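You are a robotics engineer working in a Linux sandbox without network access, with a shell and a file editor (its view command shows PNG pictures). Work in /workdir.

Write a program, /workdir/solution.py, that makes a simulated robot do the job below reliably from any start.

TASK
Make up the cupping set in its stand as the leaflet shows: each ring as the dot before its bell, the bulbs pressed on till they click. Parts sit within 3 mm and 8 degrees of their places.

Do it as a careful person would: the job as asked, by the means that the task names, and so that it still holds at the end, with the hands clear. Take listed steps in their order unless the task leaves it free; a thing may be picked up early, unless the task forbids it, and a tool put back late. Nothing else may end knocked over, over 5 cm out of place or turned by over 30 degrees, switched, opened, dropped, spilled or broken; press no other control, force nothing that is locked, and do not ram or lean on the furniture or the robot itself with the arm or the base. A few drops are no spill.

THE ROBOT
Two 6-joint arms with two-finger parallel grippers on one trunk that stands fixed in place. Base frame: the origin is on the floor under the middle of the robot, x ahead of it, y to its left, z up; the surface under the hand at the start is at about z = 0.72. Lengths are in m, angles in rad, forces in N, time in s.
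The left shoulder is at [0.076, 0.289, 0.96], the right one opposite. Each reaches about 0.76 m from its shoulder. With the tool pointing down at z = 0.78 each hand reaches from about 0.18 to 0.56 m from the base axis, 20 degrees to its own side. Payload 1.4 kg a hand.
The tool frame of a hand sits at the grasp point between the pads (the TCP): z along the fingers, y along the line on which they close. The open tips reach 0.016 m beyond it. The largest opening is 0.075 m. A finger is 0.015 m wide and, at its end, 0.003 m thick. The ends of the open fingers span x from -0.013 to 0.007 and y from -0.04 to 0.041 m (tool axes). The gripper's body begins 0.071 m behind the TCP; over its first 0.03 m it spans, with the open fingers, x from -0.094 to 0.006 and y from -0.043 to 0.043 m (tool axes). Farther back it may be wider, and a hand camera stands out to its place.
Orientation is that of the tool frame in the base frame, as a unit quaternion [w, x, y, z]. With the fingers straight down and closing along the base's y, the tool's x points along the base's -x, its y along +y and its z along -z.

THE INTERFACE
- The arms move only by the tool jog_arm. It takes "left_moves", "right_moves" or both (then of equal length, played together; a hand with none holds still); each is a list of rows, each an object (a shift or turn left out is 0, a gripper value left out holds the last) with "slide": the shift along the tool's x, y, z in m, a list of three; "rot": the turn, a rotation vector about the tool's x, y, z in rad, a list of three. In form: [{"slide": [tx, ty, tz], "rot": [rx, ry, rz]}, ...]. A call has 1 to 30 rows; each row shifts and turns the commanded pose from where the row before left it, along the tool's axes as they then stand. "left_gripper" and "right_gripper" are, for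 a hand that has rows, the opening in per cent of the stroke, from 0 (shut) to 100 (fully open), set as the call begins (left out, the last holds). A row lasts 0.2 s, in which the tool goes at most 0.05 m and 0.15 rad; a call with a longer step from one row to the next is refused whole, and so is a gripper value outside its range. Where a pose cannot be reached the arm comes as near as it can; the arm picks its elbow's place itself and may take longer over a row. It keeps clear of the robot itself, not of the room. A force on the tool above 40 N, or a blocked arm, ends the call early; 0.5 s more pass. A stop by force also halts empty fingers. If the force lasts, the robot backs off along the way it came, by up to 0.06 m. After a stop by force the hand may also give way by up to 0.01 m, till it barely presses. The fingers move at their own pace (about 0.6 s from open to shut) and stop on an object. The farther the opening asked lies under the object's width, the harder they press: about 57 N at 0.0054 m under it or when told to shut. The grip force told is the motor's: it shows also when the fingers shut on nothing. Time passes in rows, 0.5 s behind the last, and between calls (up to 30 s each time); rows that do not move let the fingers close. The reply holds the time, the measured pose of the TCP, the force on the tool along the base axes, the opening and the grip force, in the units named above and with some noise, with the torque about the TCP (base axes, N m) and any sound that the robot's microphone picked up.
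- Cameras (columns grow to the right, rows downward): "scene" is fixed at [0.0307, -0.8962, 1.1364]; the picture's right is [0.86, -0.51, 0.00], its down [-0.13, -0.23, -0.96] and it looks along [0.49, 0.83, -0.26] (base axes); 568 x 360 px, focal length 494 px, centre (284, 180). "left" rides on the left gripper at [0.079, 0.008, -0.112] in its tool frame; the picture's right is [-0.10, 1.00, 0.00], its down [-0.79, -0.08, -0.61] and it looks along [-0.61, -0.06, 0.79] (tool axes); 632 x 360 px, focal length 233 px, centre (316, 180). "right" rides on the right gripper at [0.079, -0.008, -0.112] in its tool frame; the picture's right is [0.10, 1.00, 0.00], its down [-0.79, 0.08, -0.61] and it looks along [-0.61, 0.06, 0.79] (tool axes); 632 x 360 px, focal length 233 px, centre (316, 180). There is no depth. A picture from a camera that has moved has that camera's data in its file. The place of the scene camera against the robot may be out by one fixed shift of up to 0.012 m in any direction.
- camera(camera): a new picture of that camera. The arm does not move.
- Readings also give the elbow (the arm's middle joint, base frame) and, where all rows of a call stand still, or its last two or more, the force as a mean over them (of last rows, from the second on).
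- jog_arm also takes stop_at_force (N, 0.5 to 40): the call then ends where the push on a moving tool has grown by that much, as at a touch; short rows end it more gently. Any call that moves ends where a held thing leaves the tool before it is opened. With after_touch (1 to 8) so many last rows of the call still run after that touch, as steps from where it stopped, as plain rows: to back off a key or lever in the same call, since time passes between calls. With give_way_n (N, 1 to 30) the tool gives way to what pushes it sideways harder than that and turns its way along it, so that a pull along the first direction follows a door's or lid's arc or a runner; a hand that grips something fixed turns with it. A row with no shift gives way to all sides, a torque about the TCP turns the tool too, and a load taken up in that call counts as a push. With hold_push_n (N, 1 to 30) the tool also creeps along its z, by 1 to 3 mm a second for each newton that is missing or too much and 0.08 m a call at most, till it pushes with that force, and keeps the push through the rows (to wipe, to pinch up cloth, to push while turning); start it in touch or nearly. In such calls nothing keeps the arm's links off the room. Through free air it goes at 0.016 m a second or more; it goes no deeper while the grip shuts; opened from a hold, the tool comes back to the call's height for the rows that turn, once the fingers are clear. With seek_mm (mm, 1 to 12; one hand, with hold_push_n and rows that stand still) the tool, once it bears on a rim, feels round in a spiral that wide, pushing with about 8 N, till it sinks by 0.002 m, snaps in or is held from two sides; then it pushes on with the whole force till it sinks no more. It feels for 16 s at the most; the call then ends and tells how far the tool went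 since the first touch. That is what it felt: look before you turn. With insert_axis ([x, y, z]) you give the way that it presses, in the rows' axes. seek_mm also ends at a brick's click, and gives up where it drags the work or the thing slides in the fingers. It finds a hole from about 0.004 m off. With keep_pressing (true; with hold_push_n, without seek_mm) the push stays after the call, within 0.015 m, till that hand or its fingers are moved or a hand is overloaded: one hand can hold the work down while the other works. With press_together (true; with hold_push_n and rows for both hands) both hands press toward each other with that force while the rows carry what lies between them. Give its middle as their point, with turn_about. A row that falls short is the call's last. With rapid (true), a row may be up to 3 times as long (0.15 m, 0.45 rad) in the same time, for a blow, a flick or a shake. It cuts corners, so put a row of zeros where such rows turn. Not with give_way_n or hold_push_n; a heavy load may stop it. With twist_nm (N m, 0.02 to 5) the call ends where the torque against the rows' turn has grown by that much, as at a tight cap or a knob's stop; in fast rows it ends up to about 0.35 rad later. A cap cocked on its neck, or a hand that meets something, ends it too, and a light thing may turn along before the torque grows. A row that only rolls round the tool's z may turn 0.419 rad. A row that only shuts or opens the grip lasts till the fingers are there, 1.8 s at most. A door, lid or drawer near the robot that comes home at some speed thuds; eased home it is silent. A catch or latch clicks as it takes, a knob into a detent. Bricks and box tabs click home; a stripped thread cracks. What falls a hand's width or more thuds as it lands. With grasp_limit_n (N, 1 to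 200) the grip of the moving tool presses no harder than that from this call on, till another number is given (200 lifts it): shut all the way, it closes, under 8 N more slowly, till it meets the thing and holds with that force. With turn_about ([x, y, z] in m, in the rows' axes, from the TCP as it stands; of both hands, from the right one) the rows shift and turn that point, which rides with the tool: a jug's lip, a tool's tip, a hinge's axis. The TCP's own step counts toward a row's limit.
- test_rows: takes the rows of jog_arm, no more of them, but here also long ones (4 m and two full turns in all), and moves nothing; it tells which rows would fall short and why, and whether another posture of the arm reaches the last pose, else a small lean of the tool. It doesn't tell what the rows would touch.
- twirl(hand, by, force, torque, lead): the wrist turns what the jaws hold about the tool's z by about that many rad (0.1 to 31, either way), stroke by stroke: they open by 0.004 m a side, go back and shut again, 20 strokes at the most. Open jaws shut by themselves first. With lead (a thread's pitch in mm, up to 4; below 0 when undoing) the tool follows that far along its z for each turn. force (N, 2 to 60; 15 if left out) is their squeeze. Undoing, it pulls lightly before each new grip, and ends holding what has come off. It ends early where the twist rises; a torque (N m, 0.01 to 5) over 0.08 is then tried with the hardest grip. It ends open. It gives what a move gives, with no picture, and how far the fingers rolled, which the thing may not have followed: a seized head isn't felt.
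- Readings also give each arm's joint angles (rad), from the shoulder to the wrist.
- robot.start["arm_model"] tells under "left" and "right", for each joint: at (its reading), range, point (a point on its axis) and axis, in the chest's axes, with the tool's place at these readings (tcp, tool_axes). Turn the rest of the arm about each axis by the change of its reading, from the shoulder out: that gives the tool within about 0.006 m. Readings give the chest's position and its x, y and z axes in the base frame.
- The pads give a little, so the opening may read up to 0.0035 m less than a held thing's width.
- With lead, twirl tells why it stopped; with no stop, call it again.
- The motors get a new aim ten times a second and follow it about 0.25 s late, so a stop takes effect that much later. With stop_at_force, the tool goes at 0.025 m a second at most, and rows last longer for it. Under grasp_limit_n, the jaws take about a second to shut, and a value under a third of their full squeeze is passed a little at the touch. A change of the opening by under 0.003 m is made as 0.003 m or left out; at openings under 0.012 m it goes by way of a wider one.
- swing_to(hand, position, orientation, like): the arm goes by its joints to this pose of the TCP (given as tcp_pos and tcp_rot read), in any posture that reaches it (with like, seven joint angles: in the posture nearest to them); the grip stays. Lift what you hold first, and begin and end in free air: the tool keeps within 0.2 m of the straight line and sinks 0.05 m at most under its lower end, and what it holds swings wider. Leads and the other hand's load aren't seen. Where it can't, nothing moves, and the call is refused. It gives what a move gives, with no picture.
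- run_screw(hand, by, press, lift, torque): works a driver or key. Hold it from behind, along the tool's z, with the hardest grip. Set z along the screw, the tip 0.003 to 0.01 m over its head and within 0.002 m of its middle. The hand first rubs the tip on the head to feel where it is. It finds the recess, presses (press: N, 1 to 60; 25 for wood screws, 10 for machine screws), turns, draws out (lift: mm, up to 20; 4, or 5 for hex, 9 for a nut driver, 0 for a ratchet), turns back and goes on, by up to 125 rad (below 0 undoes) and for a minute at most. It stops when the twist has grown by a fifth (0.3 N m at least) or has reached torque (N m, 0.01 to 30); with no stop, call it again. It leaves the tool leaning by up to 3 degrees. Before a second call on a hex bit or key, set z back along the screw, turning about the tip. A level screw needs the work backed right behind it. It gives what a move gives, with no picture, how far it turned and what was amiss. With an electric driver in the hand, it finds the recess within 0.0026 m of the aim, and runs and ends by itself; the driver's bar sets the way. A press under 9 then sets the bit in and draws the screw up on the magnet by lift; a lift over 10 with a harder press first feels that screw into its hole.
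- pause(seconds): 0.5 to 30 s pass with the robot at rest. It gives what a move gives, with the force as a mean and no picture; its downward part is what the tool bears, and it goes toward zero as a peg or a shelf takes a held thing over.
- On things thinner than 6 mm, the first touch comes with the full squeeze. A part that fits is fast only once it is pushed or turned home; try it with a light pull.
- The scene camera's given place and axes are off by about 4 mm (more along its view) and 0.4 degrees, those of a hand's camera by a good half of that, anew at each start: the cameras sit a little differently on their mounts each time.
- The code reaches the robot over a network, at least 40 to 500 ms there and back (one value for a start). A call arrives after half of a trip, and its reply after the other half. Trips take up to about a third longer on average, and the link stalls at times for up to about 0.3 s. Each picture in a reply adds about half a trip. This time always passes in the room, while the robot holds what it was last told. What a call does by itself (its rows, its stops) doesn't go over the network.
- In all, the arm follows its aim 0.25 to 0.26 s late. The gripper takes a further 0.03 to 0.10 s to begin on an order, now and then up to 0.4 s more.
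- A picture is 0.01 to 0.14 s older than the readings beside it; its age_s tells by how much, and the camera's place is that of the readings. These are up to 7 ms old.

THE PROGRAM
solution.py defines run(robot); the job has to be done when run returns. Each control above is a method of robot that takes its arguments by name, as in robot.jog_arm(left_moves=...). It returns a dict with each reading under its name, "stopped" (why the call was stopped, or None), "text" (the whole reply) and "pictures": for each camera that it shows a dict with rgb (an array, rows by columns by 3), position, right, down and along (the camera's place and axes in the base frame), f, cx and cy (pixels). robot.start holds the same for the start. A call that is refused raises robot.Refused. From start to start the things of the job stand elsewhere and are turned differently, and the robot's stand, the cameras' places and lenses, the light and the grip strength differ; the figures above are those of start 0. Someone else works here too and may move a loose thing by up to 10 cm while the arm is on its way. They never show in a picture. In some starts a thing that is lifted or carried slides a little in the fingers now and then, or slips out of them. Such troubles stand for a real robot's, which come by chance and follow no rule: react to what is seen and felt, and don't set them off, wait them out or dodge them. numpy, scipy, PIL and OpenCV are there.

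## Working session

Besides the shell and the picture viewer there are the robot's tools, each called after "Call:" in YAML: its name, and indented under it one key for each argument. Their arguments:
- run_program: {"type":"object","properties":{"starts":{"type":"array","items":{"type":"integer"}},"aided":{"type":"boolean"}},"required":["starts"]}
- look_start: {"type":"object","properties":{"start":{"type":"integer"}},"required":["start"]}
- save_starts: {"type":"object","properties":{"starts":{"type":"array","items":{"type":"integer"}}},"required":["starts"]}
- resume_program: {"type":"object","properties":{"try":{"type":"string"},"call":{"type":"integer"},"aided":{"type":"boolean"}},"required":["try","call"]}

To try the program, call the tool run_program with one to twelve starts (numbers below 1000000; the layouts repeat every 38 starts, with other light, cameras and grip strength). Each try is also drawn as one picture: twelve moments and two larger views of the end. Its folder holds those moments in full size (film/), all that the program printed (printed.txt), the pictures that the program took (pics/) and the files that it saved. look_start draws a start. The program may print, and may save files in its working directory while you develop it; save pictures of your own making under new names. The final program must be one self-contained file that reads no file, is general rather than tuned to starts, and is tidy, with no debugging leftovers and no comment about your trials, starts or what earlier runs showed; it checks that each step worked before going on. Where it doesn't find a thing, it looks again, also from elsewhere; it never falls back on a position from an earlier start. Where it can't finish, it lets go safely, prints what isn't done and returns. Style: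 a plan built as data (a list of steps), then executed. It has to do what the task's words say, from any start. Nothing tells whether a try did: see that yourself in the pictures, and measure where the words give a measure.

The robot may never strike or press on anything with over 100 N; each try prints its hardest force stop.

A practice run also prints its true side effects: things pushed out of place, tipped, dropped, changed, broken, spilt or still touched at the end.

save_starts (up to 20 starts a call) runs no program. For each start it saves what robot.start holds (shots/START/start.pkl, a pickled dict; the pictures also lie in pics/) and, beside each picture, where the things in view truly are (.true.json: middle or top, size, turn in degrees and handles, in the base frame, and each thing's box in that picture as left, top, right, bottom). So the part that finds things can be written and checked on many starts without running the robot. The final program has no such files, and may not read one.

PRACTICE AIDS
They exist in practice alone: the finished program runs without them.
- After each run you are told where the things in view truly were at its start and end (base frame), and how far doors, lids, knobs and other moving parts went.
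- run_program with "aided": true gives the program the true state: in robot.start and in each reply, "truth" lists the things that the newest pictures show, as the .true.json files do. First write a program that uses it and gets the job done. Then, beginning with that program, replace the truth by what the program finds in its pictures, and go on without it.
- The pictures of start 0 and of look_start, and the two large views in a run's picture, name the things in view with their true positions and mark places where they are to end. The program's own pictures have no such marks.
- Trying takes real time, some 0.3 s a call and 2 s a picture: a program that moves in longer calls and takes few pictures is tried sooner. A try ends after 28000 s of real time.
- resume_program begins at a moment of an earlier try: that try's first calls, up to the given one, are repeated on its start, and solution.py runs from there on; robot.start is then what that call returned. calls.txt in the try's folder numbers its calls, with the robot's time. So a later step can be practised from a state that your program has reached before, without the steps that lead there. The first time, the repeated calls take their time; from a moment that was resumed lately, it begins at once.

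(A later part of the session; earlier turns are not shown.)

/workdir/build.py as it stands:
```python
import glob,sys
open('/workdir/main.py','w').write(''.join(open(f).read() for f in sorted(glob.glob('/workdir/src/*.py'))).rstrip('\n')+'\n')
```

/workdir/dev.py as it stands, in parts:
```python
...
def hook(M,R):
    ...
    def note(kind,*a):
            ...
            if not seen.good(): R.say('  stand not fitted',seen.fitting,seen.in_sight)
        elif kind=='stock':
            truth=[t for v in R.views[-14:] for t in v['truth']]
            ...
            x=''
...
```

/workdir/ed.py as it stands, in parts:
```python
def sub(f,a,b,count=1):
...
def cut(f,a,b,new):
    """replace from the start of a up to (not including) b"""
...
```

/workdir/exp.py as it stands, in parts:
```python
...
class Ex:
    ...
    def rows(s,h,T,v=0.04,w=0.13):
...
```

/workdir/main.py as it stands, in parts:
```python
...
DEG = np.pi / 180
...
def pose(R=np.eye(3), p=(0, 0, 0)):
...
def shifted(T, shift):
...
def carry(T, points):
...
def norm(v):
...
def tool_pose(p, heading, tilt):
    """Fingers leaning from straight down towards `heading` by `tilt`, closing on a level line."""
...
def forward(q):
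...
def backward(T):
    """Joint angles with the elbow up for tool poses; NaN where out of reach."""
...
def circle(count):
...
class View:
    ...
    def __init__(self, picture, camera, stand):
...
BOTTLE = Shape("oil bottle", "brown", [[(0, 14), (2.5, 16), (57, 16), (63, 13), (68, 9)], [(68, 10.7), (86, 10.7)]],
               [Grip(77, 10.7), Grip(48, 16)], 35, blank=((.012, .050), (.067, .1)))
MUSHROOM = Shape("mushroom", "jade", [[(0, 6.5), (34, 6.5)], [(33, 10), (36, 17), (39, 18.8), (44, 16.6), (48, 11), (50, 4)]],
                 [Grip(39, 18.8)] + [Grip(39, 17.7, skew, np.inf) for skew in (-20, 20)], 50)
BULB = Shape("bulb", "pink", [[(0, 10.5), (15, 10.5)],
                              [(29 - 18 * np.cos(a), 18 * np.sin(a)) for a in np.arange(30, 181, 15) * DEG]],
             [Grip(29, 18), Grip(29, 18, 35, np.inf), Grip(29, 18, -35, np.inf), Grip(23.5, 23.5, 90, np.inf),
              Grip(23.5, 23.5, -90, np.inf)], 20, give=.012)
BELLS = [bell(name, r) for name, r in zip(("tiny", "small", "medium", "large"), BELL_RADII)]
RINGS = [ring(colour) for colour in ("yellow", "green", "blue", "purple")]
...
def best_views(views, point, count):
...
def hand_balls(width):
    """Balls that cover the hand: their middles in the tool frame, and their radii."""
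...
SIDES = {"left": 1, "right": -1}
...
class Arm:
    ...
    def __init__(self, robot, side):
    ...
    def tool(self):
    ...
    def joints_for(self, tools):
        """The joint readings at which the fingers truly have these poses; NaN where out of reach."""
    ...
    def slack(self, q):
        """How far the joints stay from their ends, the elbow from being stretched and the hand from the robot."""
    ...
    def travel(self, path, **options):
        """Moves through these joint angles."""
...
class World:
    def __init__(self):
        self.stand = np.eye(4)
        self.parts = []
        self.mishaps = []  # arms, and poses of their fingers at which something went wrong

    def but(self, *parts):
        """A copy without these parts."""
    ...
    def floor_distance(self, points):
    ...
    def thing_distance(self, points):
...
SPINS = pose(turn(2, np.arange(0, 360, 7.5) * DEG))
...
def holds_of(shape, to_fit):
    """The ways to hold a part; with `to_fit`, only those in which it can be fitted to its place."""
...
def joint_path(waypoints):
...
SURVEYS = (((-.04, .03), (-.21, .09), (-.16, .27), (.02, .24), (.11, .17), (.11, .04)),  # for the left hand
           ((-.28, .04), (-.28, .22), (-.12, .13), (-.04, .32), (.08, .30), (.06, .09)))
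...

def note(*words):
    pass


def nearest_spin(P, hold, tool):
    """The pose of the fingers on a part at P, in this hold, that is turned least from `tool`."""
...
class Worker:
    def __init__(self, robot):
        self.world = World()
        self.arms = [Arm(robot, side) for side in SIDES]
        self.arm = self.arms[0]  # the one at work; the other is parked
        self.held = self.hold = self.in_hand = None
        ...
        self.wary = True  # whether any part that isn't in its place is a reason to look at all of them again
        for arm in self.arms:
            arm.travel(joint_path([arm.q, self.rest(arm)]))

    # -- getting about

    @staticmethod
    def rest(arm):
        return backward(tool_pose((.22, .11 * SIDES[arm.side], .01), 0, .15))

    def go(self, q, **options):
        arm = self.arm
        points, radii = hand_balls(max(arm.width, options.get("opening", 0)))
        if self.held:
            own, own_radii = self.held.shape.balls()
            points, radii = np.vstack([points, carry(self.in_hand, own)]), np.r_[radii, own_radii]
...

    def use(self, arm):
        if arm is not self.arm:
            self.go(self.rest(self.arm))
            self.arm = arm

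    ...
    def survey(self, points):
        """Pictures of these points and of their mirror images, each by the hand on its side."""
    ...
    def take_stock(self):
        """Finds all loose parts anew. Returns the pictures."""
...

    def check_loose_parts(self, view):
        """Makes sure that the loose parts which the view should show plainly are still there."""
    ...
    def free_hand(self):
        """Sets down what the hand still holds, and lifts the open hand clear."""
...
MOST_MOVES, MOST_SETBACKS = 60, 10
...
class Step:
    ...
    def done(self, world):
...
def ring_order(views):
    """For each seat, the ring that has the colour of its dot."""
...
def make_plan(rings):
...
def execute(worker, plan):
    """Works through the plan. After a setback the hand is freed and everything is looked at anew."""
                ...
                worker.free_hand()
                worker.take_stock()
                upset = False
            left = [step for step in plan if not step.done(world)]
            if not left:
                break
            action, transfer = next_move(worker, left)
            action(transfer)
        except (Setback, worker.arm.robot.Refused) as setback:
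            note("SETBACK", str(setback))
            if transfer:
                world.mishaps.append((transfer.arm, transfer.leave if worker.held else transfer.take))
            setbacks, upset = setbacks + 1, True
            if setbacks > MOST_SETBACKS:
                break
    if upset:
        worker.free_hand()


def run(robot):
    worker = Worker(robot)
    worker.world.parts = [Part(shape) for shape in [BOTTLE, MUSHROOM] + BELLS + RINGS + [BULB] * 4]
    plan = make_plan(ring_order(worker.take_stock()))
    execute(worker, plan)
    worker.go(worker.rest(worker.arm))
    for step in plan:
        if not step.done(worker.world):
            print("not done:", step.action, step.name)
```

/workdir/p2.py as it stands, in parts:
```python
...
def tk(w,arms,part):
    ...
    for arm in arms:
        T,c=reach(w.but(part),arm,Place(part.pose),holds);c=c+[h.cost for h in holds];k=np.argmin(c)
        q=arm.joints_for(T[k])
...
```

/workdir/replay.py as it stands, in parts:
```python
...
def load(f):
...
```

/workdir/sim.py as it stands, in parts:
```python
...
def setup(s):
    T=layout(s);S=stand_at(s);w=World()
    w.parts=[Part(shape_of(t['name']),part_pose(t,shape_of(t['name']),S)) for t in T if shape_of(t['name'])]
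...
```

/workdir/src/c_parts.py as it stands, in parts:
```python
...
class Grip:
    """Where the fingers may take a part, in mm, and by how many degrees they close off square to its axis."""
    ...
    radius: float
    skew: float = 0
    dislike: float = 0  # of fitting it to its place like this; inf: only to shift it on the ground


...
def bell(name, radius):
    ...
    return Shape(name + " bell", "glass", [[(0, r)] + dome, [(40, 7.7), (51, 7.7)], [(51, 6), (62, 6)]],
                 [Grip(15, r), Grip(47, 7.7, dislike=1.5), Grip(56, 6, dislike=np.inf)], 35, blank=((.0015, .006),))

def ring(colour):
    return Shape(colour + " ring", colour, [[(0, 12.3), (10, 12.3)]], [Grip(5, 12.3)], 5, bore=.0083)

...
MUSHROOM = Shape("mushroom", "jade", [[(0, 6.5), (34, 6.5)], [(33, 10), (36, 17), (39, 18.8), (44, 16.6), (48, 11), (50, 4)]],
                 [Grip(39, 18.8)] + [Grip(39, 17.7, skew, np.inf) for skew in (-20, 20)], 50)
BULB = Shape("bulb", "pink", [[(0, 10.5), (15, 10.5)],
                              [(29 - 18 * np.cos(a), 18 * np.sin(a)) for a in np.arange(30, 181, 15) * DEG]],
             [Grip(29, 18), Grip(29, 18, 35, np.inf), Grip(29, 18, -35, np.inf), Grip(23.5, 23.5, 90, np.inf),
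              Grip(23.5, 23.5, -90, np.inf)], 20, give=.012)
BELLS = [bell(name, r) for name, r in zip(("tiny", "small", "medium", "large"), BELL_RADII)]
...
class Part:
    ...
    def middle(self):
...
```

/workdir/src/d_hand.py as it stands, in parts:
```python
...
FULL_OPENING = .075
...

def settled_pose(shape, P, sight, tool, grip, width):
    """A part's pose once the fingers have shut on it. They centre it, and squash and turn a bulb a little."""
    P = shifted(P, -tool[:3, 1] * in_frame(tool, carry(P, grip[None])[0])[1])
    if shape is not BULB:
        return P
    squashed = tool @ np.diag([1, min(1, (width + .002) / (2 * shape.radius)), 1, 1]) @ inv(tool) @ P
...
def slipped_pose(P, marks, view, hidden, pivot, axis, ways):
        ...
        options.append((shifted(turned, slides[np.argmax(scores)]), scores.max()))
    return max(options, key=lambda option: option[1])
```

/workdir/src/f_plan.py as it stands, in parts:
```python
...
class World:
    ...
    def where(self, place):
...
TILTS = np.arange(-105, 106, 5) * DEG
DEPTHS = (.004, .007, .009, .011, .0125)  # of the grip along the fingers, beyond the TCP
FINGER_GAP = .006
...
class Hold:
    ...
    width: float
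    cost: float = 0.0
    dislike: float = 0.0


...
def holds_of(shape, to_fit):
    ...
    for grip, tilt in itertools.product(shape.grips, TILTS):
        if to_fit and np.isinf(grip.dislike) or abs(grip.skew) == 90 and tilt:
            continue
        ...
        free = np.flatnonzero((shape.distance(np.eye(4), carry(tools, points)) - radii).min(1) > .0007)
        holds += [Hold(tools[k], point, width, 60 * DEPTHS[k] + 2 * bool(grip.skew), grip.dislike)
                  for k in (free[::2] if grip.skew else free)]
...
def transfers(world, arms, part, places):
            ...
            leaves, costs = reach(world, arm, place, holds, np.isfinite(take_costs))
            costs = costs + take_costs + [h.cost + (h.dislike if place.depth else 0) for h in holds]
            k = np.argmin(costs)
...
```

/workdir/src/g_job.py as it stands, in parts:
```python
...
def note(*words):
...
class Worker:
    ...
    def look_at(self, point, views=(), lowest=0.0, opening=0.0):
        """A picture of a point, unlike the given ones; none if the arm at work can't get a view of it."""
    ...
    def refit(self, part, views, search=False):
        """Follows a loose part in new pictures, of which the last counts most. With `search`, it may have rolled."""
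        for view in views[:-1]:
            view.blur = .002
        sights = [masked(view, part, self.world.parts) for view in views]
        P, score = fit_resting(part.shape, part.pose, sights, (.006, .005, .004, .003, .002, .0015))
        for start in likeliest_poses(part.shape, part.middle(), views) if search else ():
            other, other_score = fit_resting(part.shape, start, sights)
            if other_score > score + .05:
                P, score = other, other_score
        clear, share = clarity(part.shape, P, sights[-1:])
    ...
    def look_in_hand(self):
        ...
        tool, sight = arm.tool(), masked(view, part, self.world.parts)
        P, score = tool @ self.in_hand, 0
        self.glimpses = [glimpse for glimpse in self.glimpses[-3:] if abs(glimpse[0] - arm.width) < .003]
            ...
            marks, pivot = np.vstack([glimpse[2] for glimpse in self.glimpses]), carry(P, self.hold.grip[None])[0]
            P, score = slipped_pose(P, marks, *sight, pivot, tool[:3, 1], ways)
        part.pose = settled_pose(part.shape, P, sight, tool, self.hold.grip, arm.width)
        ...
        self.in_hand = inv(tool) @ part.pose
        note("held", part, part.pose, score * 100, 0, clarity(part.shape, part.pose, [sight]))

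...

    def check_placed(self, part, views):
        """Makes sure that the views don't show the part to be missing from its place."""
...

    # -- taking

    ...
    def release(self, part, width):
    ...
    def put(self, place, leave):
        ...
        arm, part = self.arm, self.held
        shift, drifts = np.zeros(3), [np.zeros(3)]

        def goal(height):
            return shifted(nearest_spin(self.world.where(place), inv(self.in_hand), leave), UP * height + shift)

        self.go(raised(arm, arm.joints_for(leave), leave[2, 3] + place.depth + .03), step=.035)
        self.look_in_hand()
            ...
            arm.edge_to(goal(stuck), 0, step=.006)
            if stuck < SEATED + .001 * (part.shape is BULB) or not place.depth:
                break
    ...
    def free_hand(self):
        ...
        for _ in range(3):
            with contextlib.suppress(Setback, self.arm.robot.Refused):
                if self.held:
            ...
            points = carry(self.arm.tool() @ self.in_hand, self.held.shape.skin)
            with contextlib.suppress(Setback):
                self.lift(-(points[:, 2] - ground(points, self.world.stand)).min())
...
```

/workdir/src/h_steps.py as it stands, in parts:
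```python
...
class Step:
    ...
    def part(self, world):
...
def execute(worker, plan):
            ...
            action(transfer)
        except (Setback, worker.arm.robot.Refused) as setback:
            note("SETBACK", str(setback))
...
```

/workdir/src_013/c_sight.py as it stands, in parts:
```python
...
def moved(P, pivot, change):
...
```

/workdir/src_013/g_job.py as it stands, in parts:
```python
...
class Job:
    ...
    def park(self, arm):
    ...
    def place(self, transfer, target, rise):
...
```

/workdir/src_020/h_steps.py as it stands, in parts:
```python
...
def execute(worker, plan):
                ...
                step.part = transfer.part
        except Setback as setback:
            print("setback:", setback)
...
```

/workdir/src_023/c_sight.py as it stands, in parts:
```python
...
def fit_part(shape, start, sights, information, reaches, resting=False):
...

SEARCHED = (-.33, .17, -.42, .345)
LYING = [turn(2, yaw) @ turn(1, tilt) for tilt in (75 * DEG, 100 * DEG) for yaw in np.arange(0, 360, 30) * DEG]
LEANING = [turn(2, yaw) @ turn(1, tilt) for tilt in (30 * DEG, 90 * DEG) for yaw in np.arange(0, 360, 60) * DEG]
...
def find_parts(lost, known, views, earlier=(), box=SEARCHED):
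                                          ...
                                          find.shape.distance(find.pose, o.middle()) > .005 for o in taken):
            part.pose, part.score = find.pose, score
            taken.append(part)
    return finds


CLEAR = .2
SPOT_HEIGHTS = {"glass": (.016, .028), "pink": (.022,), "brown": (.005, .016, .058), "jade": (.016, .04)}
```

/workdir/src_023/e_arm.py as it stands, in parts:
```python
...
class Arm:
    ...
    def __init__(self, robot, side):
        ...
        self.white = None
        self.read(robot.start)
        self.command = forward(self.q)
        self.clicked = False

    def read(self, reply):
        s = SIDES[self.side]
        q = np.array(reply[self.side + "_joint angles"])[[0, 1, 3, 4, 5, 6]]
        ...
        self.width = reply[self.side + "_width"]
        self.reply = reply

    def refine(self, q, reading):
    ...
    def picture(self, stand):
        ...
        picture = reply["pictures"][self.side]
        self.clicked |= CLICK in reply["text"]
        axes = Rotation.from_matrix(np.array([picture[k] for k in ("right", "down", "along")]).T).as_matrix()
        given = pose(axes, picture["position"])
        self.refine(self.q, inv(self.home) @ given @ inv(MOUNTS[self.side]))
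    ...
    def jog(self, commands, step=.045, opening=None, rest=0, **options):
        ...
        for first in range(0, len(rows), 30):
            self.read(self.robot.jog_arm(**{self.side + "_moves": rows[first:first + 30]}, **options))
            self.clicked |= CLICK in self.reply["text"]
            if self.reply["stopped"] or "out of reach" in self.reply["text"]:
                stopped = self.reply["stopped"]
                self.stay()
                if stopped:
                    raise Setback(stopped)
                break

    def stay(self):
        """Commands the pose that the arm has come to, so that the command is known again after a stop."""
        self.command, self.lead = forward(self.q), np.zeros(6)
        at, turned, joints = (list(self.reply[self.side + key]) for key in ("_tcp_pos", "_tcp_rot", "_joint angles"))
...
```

```bash
cd /workdir && export OMP_NUM_THREADS=1 && python - <<'E'
from sim import *
import collections
for sh in [BELLS[0],BELLS[1],BELLS[3],MUSHROOM,BOTTLE,BULB,RINGS[0]]:
    d=collections.defaultdict(lambda:collections.defaultdict(list))
    for h in holds_of(sh,False):
        t=round(np.arctan2(h.tool[0,2],np.hypot(h.tool[1,2],h.tool[2,2])*np.sign(-h.tool[2,2]+1e-9))/DEG)
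        d[(round(h.grip[2]*1000),round(np.arcsin(h.tool[2,1])/DEG))][round(norm(h.tool[:3,3]-h.grip)*1000,1)].append(t)
    print(sh.name,len(holds_of(sh,False)),len(holds_of(sh,True)))
    for k,v in d.items(): print('   ',k,{float(a):(min(b),max(b),len(b)) for a,b in sorted(v.items())})
w,arms,S=setup(16);p=[p for p in w.parts if p.shape is BELLS[1]][0];arm=arms[1]
for h in holds_of(p.shape,False):
    T=p.pose@SPINS@h.tool;sl=arm.slack(arm.joints_for(T));k=np.argmax(sl)
    if sl[k]>0:
        b=hand_balls(h.width+.012);pts=carry(T[k],b[0]);f=w.floor_distance(pts)-b[1];t=w.but(p).thing_distance(pts)-b[1]
        print(h.grip[2],round(np.arccos(-T[k,2,2])/DEG),round(norm(h.tool[:3,3]-h.grip)*1000,1),'slack %.2f floor %.0f thing %.0f'%(sl[k],f.min()*1000,t.min()*1000),b[0][np.argmin(t)])
E
```

```text
tiny bell 239 224
    (15, 0) {4.0: (-105, 105, 43), 7.0: (-105, 105, 43), 9.0: (-105, 105, 43), 11.0: (-105, 105, 43), 12.5: (-105, 105, 43)}
    (47, 0) {12.5: (-25, 15, 9)}
    (56, 0) {4.0: (105, 105, 1), 7.0: (80, 80, 1), 9.0: (100, 100, 1), 11.0: (-15, -15, 1), 12.5: (-20, 30, 11)}
small bell 238 223
    (15, 0) {4.0: (-105, 105, 43), 7.0: (-105, 105, 43), 9.0: (-105, 105, 43), 11.0: (-105, 105, 43), 12.5: (-105, 105, 43)}
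    (47, 0) {12.5: (-20, 15, 8)}
    (56, 0) {4.0: (105, 105, 1), 7.0: (80, 80, 1), 9.0: (100, 100, 1), 11.0: (-15, -15, 1), 12.5: (-20, 30, 11)}
large bell 236 221
    (15, 0) {4.0: (-105, 105, 43), 7.0: (-105, 105, 43), 9.0: (-105, 105, 43), 11.0: (-105, 105, 43), 12.5: (-105, 105, 43)}
    (47, 0) {12.5: (-15, 10, 6)}
    (56, 0) {4.0: (105, 105, 1), 7.0: (80, 80, 1), 9.0: (100, 100, 1), 11.0: (-15, -15, 1), 12.5: (-20, 30, 11)}
mushroom 473 215
    (39, 0) {4.0: (-105, 105, 43), 7.0: (-105, 105, 43), 9.0: (-105, 105, 43), 11.0: (-105, 105, 43), 12.5: (-105, 105, 43)}
    (39, -20) {4.0: (-105, 105, 43), 9.0: (-105, 105, 43), 12.5: (-105, 105, 43)}
    (39, 20) {4.0: (-105, 105, 43), 9.0: (-105, 105, 43), 12.5: (-105, 105, 43)}
oil bottle 395 395
    (77, 0) {4.0: (-70, 105, 22), 7.0: (-80, 105, 38), 9.0: (-85, 105, 39), 11.0: (-90, 105, 40), 12.5: (-95, 105, 41)}
    (48, 0) {4.0: (-105, 105, 43), 7.0: (-105, 105, 43), 9.0: (-105, 105, 43), 11.0: (-105, 105, 43), 12.5: (-105, 105, 43)}
bulb 383 215
    (29, 0) {4.0: (-105, 105, 43), 7.0: (-105, 105, 43), 9.0: (-105, 105, 43), 11.0: (-105, 105, 43), 12.5: (-105, 105, 43)}
    (29, 35) {4.0: (55, 105, 11), 7.0: (-50, -50, 1), 9.0: (-75, 105, 30), 11.0: (-80, 55, 8), 12.5: (-85, 105, 31)}
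    (29, -35) {4.0: (55, 105, 11), 7.0: (-50, -50, 1), 9.0: (-75, 105, 30), 11.0: (-80, 55, 8), 12.5: (-85, 105, 31)}
    (24, 90) {4.0: (0, 0, 1), 9.0: (0, 0, 1), 12.5: (0, 0, 1)}
    (24, -90) {4.0: (0, 0, 1), 9.0: (0, 0, 1), 12.5: (0, 0, 1)}
yellow ring 215 215
    (5, 0) {4.0: (-105, 105, 43), 7.0: (-105, 105, 43), 9.0: (-105, 105, 43), 11.0: (-105, 105, 43), 12.5: (-105, 105, 43)}
0.015 55 4.0 slack 0.08 floor -22 thing 16 [ 0.001 -0.028  0.015]
0.015 55 7.0 slack 0.11 floor -20 thing 18 [ 0.001 -0.028  0.015]
0.015 55 9.0 slack 0.12 floor -19 thing 20 [ 0.001 -0.028  0.015]
0.015 55 11.0 slack 0.13 floor -18 thing 22 [ 0.001 -0.028  0.015]
0.015 55 12.5 slack 0.14 floor -17 thing 24 [ 0.001 -0.028  0.015]
0.015 60 4.0 slack 0.18 floor -35 thing 16 [ 0.001 -0.028  0.015]
0.015 60 7.0 slack 0.20 floor -34 thing 18 [ 0.001 -0.028  0.015]
0.015 60 9.0 slack 0.21 floor -33 thing 20 [ 0.001 -0.028  0.015]
0.015 60 11.0 slack 0.22 floor -32 thing 22 [ 0.001 -0.028  0.015]
0.015 60 12.5 slack 0.23 floor -31 thing 23 [ 0.001 -0.028  0.015]
0.015 65 4.0 slack 0.25 floor -49 thing 15 [ 0.006 -0.028  0.015]
0.015 65 7.0 slack 0.26 floor -47 thing 18 [ 0.006 -0.028  0.015]
0.015 65 9.0 slack 0.27 floor -46 thing 20 [ 0.006 -0.028  0.015]
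0.015 65 11.0 slack 0.28 floor -46 thing 22 [ 0.006 -0.028  0.015]
0.015 65 12.5 slack 0.29 floor -45 thing 23 [ 0.006 -0.028  0.015]
0.015 70 4.0 slack 0.29 floor -62 thing 15 [ 0.006 -0.028  0.015]
0.015 70 7.0 slack 0.31 floor -61 thing 18 [ 0.006 -0.028  0.015]
0.015 70 9.0 slack 0.31 floor -60 thing 20 [ 0.006 -0.028  0.015]
0.015 70 11.0 slack 0.32 floor -59 thing 21 [ 0.006 -0.028  0.015]
0.015 70 12.5 slack 0.33 floor -59 thing 23 [ 0.006 -0.028  0.015]
0.015 75 4.0 slack 0.32 floor -75 thing 15 [ 0.006 -0.028  0.015]
0.015 75 7.0 slack 0.33 floor -74 thing 17 [ 0.006 -0.028  0.015]
0.015 75 9.0 slack 0.34 floor -73 thing 19 [ 0.006 -0.028  0.015]
0.015 75 11.0 slack 0.35 floor -73 thing 21 [ 0.006 -0.028  0.015]
0.015 75 12.5 slack 0.36 floor -72 thing 22 [ 0.006 -0.028  0.015]
0.015 80 4.0 slack 0.33 floor -73 thing 14 [ 0.006 -0.028  0.015]
0.015 80 7.0 slack 0.34 floor -76 thing 17 [ 0.006 -0.028  0.015]
0.015 80 9.0 slack 0.35 floor -77 thing 19 [ 0.006 -0.028  0.015]
0.015 80 11.0 slack 0.36 floor -79 thing 21 [ 0.006 -0.028  0.015]
0.015 80 12.5 slack 0.37 floor -81 thing 22 [ 0.006 -0.028  0.015]
0.015 85 4.0 slack 0.33 floor -75 thing 14 [ 0.006 -0.028  0.015]
0.015 85 7.0 slack 0.34 floor -75 thing 17 [ 0.006 -0.028  0.015]
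0.015 85 9.0 slack 0.35 floor -74 thing 19 [ 0.006 -0.028  0.015]
0.015 85 11.0 slack 0.36 floor -74 thing 20 [ 0.006 -0.028  0.015]
0.015 85 12.5 slack 0.37 floor -75 thing 22 [ 0.006 -0.028  0.015]
0.015 90 4.0 slack 0.32 floor -86 thing 14 [ 0.006 -0.028  0.015]
0.015 90 7.0 slack 0.33 floor -86 thing 17 [ 0.006 -0.028  0.015]
0.015 90 9.0 slack 0.34 floor -86 thing 18 [ 0.006 -0.028  0.015]
0.015 90 11.0 slack 0.35 floor -86 thing 20 [ 0.006 -0.028  0.015]
0.015 90 12.5 slack 0.35 floor -86 thing 21 [ 0.006 -0.028  0.015]
0.015 95 4.0 slack 0.29 floor -97 thing 14 [ 0.006 -0.028  0.015]
0.015 95 7.0 slack 0.30 floor -97 thing 17 [ 0.006 -0.028  0.015]
0.015 95 9.0 slack 0.31 floor -97 thing 18 [ 0.006 -0.028  0.015]
0.015 95 11.0 slack 0.32 floor -98 thing 20 [ 0.006 -0.028  0.015]
0.015 95 12.5 slack 0.32 floor -98 thing 18 [ 0.006 -0.028  0.015]
0.015 100 4.0 slack 0.25 floor -107 thing 14 [ 0.006 -0.028  0.015]
0.015 100 7.0 slack 0.25 floor -107 thing 17 [ 0.006 -0.028  0.015]
0.015 100 9.0 slack 0.25 floor -108 thing 21 [ 0.006 -0.028  0.015]
0.015 100 11.0 slack 0.24 floor -108 thing 23 [ 0.006 -0.028  0.015]
0.015 100 12.5 slack 0.25 floor -108 thing 16 [ 0.006 -0.028  0.015]
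0.015 105 4.0 slack 0.18 floor -116 thing 15 [ 0.006 -0.028  0.015]
0.015 105 7.0 slack 0.19 floor -117 thing 17 [ 0.006 -0.028  0.015]
0.015 105 9.0 slack 0.19 floor -117 thing 21 [ 0.006 -0.028  0.015]
0.015 105 11.0 slack 0.18 floor -118 thing 22 [ 0.006 -0.028  0.015]
0.015 105 12.5 slack 0.17 floor -118 thing 15 [ 0.006 -0.028  0.015]
0.056 80 7.0 slack 0.39 floor -45 thing 38 [ 0.006 -0.015  0.015]
0.056 100 9.0 slack 0.27 floor -67 thing 42 [ 0.006 -0.015  0.015]
0.056 105 4.0 slack 0.22 floor -75 thing 38 [ 0.006 -0.015  0.015]
```

```bash
cd /workdir && cat > tmp/e1.py <<'E'
from ed import *
sub('c_parts.py','[Grip(15, r), Grip(47, 7.7, dislike=1.5), Grip(56, 6, dislike=np.inf)]','[Grip(15, r), Grip(52, 7.7, firm=False)]')
sub('c_parts.py','[Grip(39, 17.7, skew, np.inf) for','[Grip(39, 17.7, skew, firm=False) for')
cut('c_parts.py','[Grip(29, 18), Grip',', 20, give','[Grip(29, 18)] + [Grip(23.5, 23.5, skew, firm=False) for skew in (-90, 90)]')
sub('c_parts.py','    dislike: float = 0  # of fitting it to its place like this; inf: only to shift it on the ground\n','    firm: bool = True  # enough to fit it to its place, and not only to shift it on the ground\n')
sub('f_plan.py','    dislike: float = 0.0\n','')
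sub('f_plan.py','to_fit and np.isinf(grip.dislike) or','to_fit and not grip.firm or')
sub('f_plan.py','60 * DEPTHS[k] + 2 * bool(grip.skew), grip.dislike)','60 * DEPTHS[k] + (not grip.firm) + bool(grip.skew))')
sub('f_plan.py','[h.cost + (h.dislike if place.depth else 0) for h in holds]','[h.cost for h in holds]')
E
PYTHONPATH=. python tmp/e1.py && python build.py && export OMP_NUM_THREADS=1 OPENBLAS_NUM_THREADS=1 && python p2.py 16:sma && (python p1.py 2v 3v 4v 7v 13v > tmp/pA.txt 2>&1 &) ; OMP_NUM_THREADS=1 OPENBLAS_NUM_THREADS=1 python p1.py 16v 20v 23v 24v 35v > tmp/pB.txt 2>&1; sleep 20; cat tmp/pA.txt tmp/pB.txt | sed 's/ Pbul.*//'
```

```text
16:sma initial l 3.6 n14 g52 lean65 q[-24.  79. -47. -98. -12.  -6.] room14 | r 3.4 n8 g52 lean54 q[ 23.  75. -46. -85.  -1.  -0.] room19
   alone l 3.6 n14 g52 lean65 q[-24.  79. -47. -98. -12.  -6.] room14 | r 3.4 n8 g52 lean54 q[ 23.  75. -46. -85.  -1.  -0.] room19
   direct inf alone inf
Still running in the background as job /tmp/bash_jobs.1000/ad66d9a678ec (pid 1823).
```

```bash
cd /workdir && cat tmp/pA.txt tmp/pB.txt | sed 's/ Pbul.*//'
```

```text
2 14 150s >sma:l45,45(3.0) >med:r54,54(3.4) oil:r54,54(2.3) mus:l45,45(1.5) tin:l14,14(0.9) lar:r19,19(1.0) sma:l19,19(1.0) med:l25,25(1.2) yel:l0,0(1.8) gre:l4,4(3.0) pur:r4,4(4.5) blu:r25,25(8.4) bul:l25,25(0.6) bul:l29,45(1.2) bul:l29,45(1.4) bul:r41,35(1.6)
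3 14 146s >sma:l45,45(1.8) >med:l45,45(2.7) oil:r54,54(2.3) mus:l45,45(1.5) tin:l14,14(0.9) lar:r19,19(1.0) sma:l19,19(1.0) med:l25,25(1.2) yel:l0,0(1.8) gre:r17,45(3.2) pur:r4,4(4.6) blu:l14,14(5.2) bul:l25,25(0.6) bul:l29,45(1.1) bul:r19,54(1.4) bul:l39,35(1.6)
4 14 136s >mus:r50,50(2.1) oil:r45,45(1.6) mus:r25,25(0.6) lar:r10,10(0.8) med:r35,35(1.7) sma:l54,54(3.3) tin:l55,40(4.6) blu:r15,14(2.9) pur:r0,0(3.1) gre:r4,4(3.3) yel:r14,14(4.9) bul:r10,10(0.3) bul:l29,45(1.1) bul:l24,50(1.3) bul:r37,45(2.7)
7 14 152s oil:r40,40(1.2) mus:l50,50(1.9) lar:r0,0(0.7) med:r29,29(1.7) sma:l35,35(1.7) tin:l51,45(4.4) blu:r0,0(2.6) gre:r0,0(2.6) yel:l18,45(2.6) pur:r0,0(2.9) bul:r4,4(0.3) bul:r10,10(0.3) bul:l25,50(1.2) bul:l29,45(1.2)
16 14 177s >mus:l40,40(1.2) >sma:r54,54(4.4) oil:r45,45(1.6) mus:r25,25(0.6) lar:r10,10(0.8) sma:r19,19(1.0) med:r45,45(2.5) >tin:l28,5(2.4) tin:l40,59(4.1) blu:r0,0(2.8) pur:r0,0(3.1) gre:r4,4(3.3) yel:l19,19(5.0) bul:r14,14(0.4) bul:l9,80(2.5) bul:r33,80(3.4) >bul:l25,25(0.7) bul:r25,50(1.3)
20 14 118s >med:l45,45(2.9) oil:r54,54(2.3) mus:l50,50(1.8) tin:l14,14(0.9) lar:r19,19(1.0) sma:l19,19(1.0) med:l25,25(1.2) yel:l0,0(1.8) gre:l4,4(3.0) blu:r9,29(3.5) pur:r4,4(4.5) bul:r25,25(0.6) bul:l40,35(1.6) bul:r22,65(2.4) bul:l53,59(2.8)
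23 14 112s oil:r35,35(1.0) mus:r50,50(1.8) lar:r0,0(0.7) med:r14,14(0.9) sma:l19,19(1.0) tin:l55,50(4.4) yel:l0,0(1.8) blu:r0,0(2.6) gre:l15,25(2.8) pur:r0,0(2.9) bul:r4,4(0.3) bul:r10,10(0.3) bul:l25,50(1.3) bul:l20,54(1.3)
24 14 178s >tin:l7,7(0.5) >sma:l45,45(2.1) oil:r65,65(3.2) mus:l54,54(3.4) sma:l14,14(0.9) lar:r25,25(1.1) med:r35,35(1.7) tin:l44,59(3.9) yel:l0,0(1.7) gre:l14,14(2.3) blu:l4,4(3.6) pur:r14,14(6.6) bul:l19,19(0.5) bul:l30,45(1.3) bul:l29,45(1.6) bul:r26,50(1.7)
35 14 137s >tin:l3,6(2.0) oil:r45,45(1.6) mus:r40,40(1.2) lar:r0,0(0.7) med:r29,29(1.6) sma:l40,40(2.1) tin:l58,45(3.9) yel:l0,0(1.8) gre:r0,0(2.6) blu:r0,0(2.7) pur:r0,0(2.9) bul:r4,4(0.3) bul:l25,50(1.8) bul:r31,54(2.1) bul:l22,75(3.5)
```

```bash
cd /workdir && cat > tmp/e1.py <<'E'
from ed import *
sub('c_parts.py','''    skew: float = 0
''','''    cost: float = 0
    skew: float = 0
''')
sub('c_parts.py','Grip(52, 7.7, firm=False)','Grip(52, 7.7, 1, firm=False)')
sub('c_parts.py','Grip(39, 17.7, skew, firm','Grip(39, 17.7, 2, skew, firm')
sub('c_parts.py','Grip(23.5, 23.5, skew, firm','Grip(23.5, 23.5, 2, skew, firm')
sub('c_parts.py','[Grip(5, 12.3)]','[Grip(5, 12.3), Grip(6.7, 12.3, .9)]')
sub('f_plan.py','''60 * DEPTHS[k] + (not grip.firm) + bool(grip.skew))
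                  for k in (free[::2] if grip.skew else free)]''','grip.cost + 60 * DEPTHS[k]) for k in free]')
sub('f_plan.py','(.004, .007, .009, .011, .0125)','(.004, .009, .0125)')
# arm
sub('e_arm.py','''        self.read(robot.start)
        self.command = forward(self.q)
        self.clicked = False
''','''        self.clicked = False
        self.read(robot.start)
        self.command = forward(self.q)
''')
sub('e_arm.py','''        self.reply = reply
''','''        self.clicked |= CLICK in reply["text"]
        self.reply = reply
''')
cut('e_arm.py','''            self.read(self.robot.jog_arm(''','''    def stay''','''            try:
                self.read(self.robot.jog_arm(**{self.side + "_moves": rows[first:first + 30]}, **options))
                stopped = self.reply["stopped"]
            except self.robot.Refused as refusal:
                stopped = f"a move was refused: {refusal}"
            if stopped or "out of reach" in self.reply["text"]:
                self.stay()
                if stopped:
                    raise Setback(stopped)
                break

''')
# hand
sub('d_hand.py','''    return max(options, key=lambda option: option[1])
''','''    return max(options, key=lambda option: option[1])[0]

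''')
sub('d_hand.py','''@ mount



def settled''','''@ mount


def settled''')
sub('g_job.py','P, score = tool @ self.in_hand, 0','P = tool @ self.in_hand')
sub('g_job.py','P, score = slipped_pose','P = slipped_pose')
sub('g_job.py','note("held", part, part.pose, score * 100, 0,','note("held", part, part.pose, 0, 0,')
sub('c_sight.py','''            part.pose, part.score = find.pose, score
            taken.append(part)
    return finds


CLEAR = .2
SPOT_HEIGHTS = {"glass": (.016, .028), "pink": (.022,), "brown": (.005, .016, .058), "jade": (.016, .04)}
''','''            part.pose = find.pose
            note("found", part, score)
            taken.append(part)

''')
sub('c_sight.py','''SEARCHED = (-.33, .17, -.42, .345)
''','''CLEAR = .2  # the least match that counts as seeing a part
SEARCHED = (-.33, .17, -.42, .345)
SPOT_HEIGHTS = {"glass": (.016, .028), "pink": (.022,), "brown": (.005, .016, .058), "jade": (.016, .04)}
''')
# refit
cut('g_job.py','''        for view in views[:-1]:
            view.blur''','''        P, score = fit_resting(part.shape, part.pose, sights, (.006''','''        sights = [masked(view, part, self.world.parts) for view in views]
        if not search and clarity(part.shape, part.pose, sights[-1:])[1] < .2:
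            return
        for view in views[:-1]:
            view.blur = .002
''')
cut('g_job.py','    def check_placed','    # -- taking','''    def astray(self, part, views):
        """Where a part seems to be, if the views show that it doesn't sit in its place; else None."""
        P, depth = part.pose, part.place.depth
        sights = [masked(view, part, self.world.parts) for view in views]
        starts = [P, shifted(P, UP * depth / 2), shifted(P, UP * depth)]
        starts += [moved(starts[1], P[:3, 3], np.r_[0, 0, 0, 12 * DEG * axis]) for axis in circle(4)]
        fits = []
        for k, start in enumerate(starts):
            found, _, fitting, in_sight = fit_part(part.shape, start, sights, loose(.003, .08), (.004, .003, .002, .0015))
            fits.append((match(part.shape, found, sights, fitting, in_sight) - .06 * (k > 0), found))
        score, found = max(fits, key=lambda fit: fit[0])
        clear, share = clarity(part.shape, found, sights)
        note("placed", part, found, score * 100, fits[0][0] * 100, (clear, share))
        missing = max(score, clear) < CLEAR / 2
        askew = norm(Part(part.shape, found).middle() - part.middle()) > .004 or found[2, 2] < np.cos(10 * DEG)
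        return found if share > .4 and (missing or askew and not part.clicked) else None

    def check_placed(self, part, views):
        """Makes sure that a part sits in its place. In doubt it is looked at from other sides."""
        if self.astray(part, views) is None:
            return
        for _ in range(2):
            views = views + self.look_at(part.middle(), views, opening=FULL_OPENING)
        found = self.astray(part, views)
        if found is not None:
            part.pose, part.place, part.clicked = found, None, False
            raise Setback(f"the {part.shape.name} doesn't sit in its place")

''')
sub('g_job.py','''        shift, drifts = np.zeros(3), [np.zeros(3)]
''','''        shift, drifts, arm.clicked = np.zeros(3), [np.zeros(3)], False
''')
sub('g_job.py','(part.shape is BULB) or not place.depth:','(part.shape is BULB) or arm.clicked or not place.depth:')
sub('g_job.py','''self.world.where(place)
        self.release(part''','''self.world.where(place)
        part.clicked = arm.clicked and part.shape is BULB
        self.release(part''')
sub('g_job.py','suppress(Setback, self.arm.robot.Refused)','suppress(Setback)')
sub('h_steps.py','except (Setback, worker.arm.robot.Refused) as setback','except Setback as setback')
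E
PYTHONPATH=. python tmp/e1.py && python - <<'E'
s=open('/workdir/dev.py').read()
s=s.replace("        elif kind=='stock':","        elif kind=='found': a[0].score=a[1]\n        elif kind=='stock':")
open('/workdir/dev.py','w').write(s)
E
python -c "
import pickle;print(pickle.load(open('/workdir/shots/0/start.pkl','rb'))['text'][:300])"
```

```text
time: 0.0
left_tcp_pos: [0.3222, 0.0858, 0.952]
left_tcp_rot: [0.001, 0.001, 1.0, -0.002]
left_contact_force: [-0.2, -0.1, -0.5]
left_wrist_torque: [-0.01, -0.01, -0.01]
left_width: 0.075
left_grip_force: 0.0
left_joint angles: [0.609, 0.393, 0.0, 1.463, 1.281, 1.567, 0.607]
left_elbow: [0.1591, 0.2
```

```bash
cd /workdir && cat > tmp/e1.py <<'E'
from ed import *
sub('g_job.py','''        return found if share > .4 and (missing or askew and not part.clicked) else None
''','''        fast = any(other.clicked and norm((other.pose - P)[:2, 3]) < .01 for other in self.world.parts)
        return found if share > .4 and (missing or askew and not fast) else None
''')
sub('g_job.py','''        if self.astray(part, views) is None:
''','''        if not views or self.astray(part, views) is None:
''')
sub('g_job.py','''    # -- taking
''','''    def check_stand(self, views):
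        for part in self.world.parts:
            if part.place:
                self.check_placed(part, best_views(views, part.middle(), 4))

    # -- taking
''')
sub('g_job.py','''        self.world = World()
''','''        self.world = World([Part(shape) for shape in [BOTTLE, MUSHROOM] + BELLS + RINGS + [BULB] * len(BELLS)])
''')
sub('f_plan.py','''    def __init__(self):
        self.stand = np.eye(4)
        self.parts = []
''','''    def __init__(self, parts):
        self.stand = np.eye(4)
        self.parts = parts
''')
sub('g_job.py','''        for arm in self.arms:
            arm.travel(joint_path([arm.q, self.rest(arm)]))
''','')
cut('g_job.py','''    @staticmethod
    def rest''','''        points, radii = hand_balls(max''','''    def go(self, q, **options):
        arm = self.arm
        if np.isnan(q).any():
            raise Setback("a pose is out of reach")
''')
sub('g_job.py','''    def use(self, arm):
        if arm is not self.arm:
            self.go(self.rest(self.arm))
''','''    def park(self):
        self.go(backward(tool_pose((.22, .11 * SIDES[self.arm.side], .01), 0, .15)))

    def use(self, arm):
        if arm is not self.arm:
            self.park()
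''')
sub('g_job.py','''    def check_loose_parts''','''    def first_look(self):
        """Parks one arm to make room for the other, and takes stock."""
        for _ in range(2):
            with contextlib.suppress(Setback):
                self.use(self.arms[0])
                return self.take_stock()
        raise Setback("the stand and its parts can't be made out")

    def check_loose_parts''')
sub('g_job.py','self.arm = self.arms[0]  #','self.arm = self.arms[1]  #')
sub('h_steps.py','''                worker.take_stock()
''','''                worker.check_stand(worker.take_stock())
''')
sub('h_steps.py','''            if not left:
                break
''','''            if not left:
                worker.check_stand(worker.survey(SURVEYS[0][:1]))
                return
''')
cut('h_steps.py','''            note("SETBACK", str(setback))''',None,'''            note("SETBACK", str(setback))
            print("setback:", setback)
            if transfer:
                world.mishaps.append((transfer.arm, transfer.leave if worker.held else transfer.take))
            setbacks, upset = setbacks + 1, True
            if setbacks > MOST_SETBACKS:
                break
    if upset:
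        worker.free_hand()


def run(robot):
    worker, plan = Worker(robot), []
    try:
        plan = make_plan(ring_order(worker.first_look()))
        execute(worker, plan)
    except Setback as setback:
        print("can't go on:", setback)
    with contextlib.suppress(Setback):
        worker.park()
    for step in plan:
        if not step.done(worker.world):
            print("not done:", step.action, step.name)
    if not plan:
        print("not done: any part of the cupping set")
''')
E
PYTHONPATH=. python tmp/e1.py && sed -i 's/w=World()/w=World([])/' sim.py && cat > build.py <<'E'
import glob,re
text=''.join(open(f).read().rstrip('\n')+'\n\n\n' for f in sorted(glob.glob('/workdir/src/*.py'))).rstrip('\n')+'\n'
open('/workdir/main.py','w').write(text)
# the stripped, self-contained version
text=text.replace('def note(*words):\n    pass\n\n\n','')
text=re.sub(r'(?m)^ *note\(.*\)\n','',text)
assert 'note(' not in text;compile(text,'final','exec')
open('/workdir/final.py','w').write(text)
E
python - <<'E'
s=open('/workdir/src/a_geom.py').read()
doc='''"""Makes up the cupping set in its stand: oil bottle, mushroom, bells, rings and bulbs, as the leaflet shows.

The hands' cameras find the stand and the parts. Every picture that shows the stand also tells where the hand truly is.
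The job is written down as a list of steps (make_plan) and then worked through (execute). Each step is checked by touch
and by sight, and after a setback the robot looks at everything anew.
"""
'''
if not s.startswith('"""'): open('/workdir/src/a_geom.py','w').write(doc+s)
E
python build.py && wc -l final.py && export OMP_NUM_THREADS=1 OPENBLAS_NUM_THREADS=1 && (python p1.py 2v > tmp/pA.txt 2>&1 &) ; OMP_NUM_THREADS=1 python p1.py 24v; cat tmp/pA.txt
```

```text
2010 final.py
24 14 143s >tin:l7,7(0.5) >sma:l45,45(2.1) oil:r65,65(3.2) mus:l54,54(3.4) sma:l14,14(0.9) lar:r25,25(1.1) med:r35,35(1.7) tin:l44,59(3.9) yel:l0,0(1.7) gre:l14,14(2.3) blu:l10,10(3.2) pur:r25,25(4.8) bul:l19,19(0.5) bul:l30,45(1.3) bul:l29,45(1.6) bul:r26,50(1.7) Pbul:r25,25(1.7) Pbul:l14,14(0.3) Pbul:l14,14(0.3) Pbul:l19,19(0.4)
2 14 128s >sma:l45,45(3.0) >med:r54,54(3.4) oil:r54,54(2.3) mus:l45,45(1.5) tin:l14,14(0.9) lar:r19,19(1.0) sma:l19,19(1.0) med:l25,25(1.2) yel:l0,0(1.8) gre:l10,10(2.9) pur:r10,10(3.8) blu:r29,29(5.0) bul:l25,25(0.6) bul:l29,45(1.2) bul:l29,45(1.4) bul:r41,35(1.6) Pbul:r25,25(0.5) Pbul:l14,14(0.3) Pbul:l19,19(0.4) Pbul:l25,25(1.3)
```

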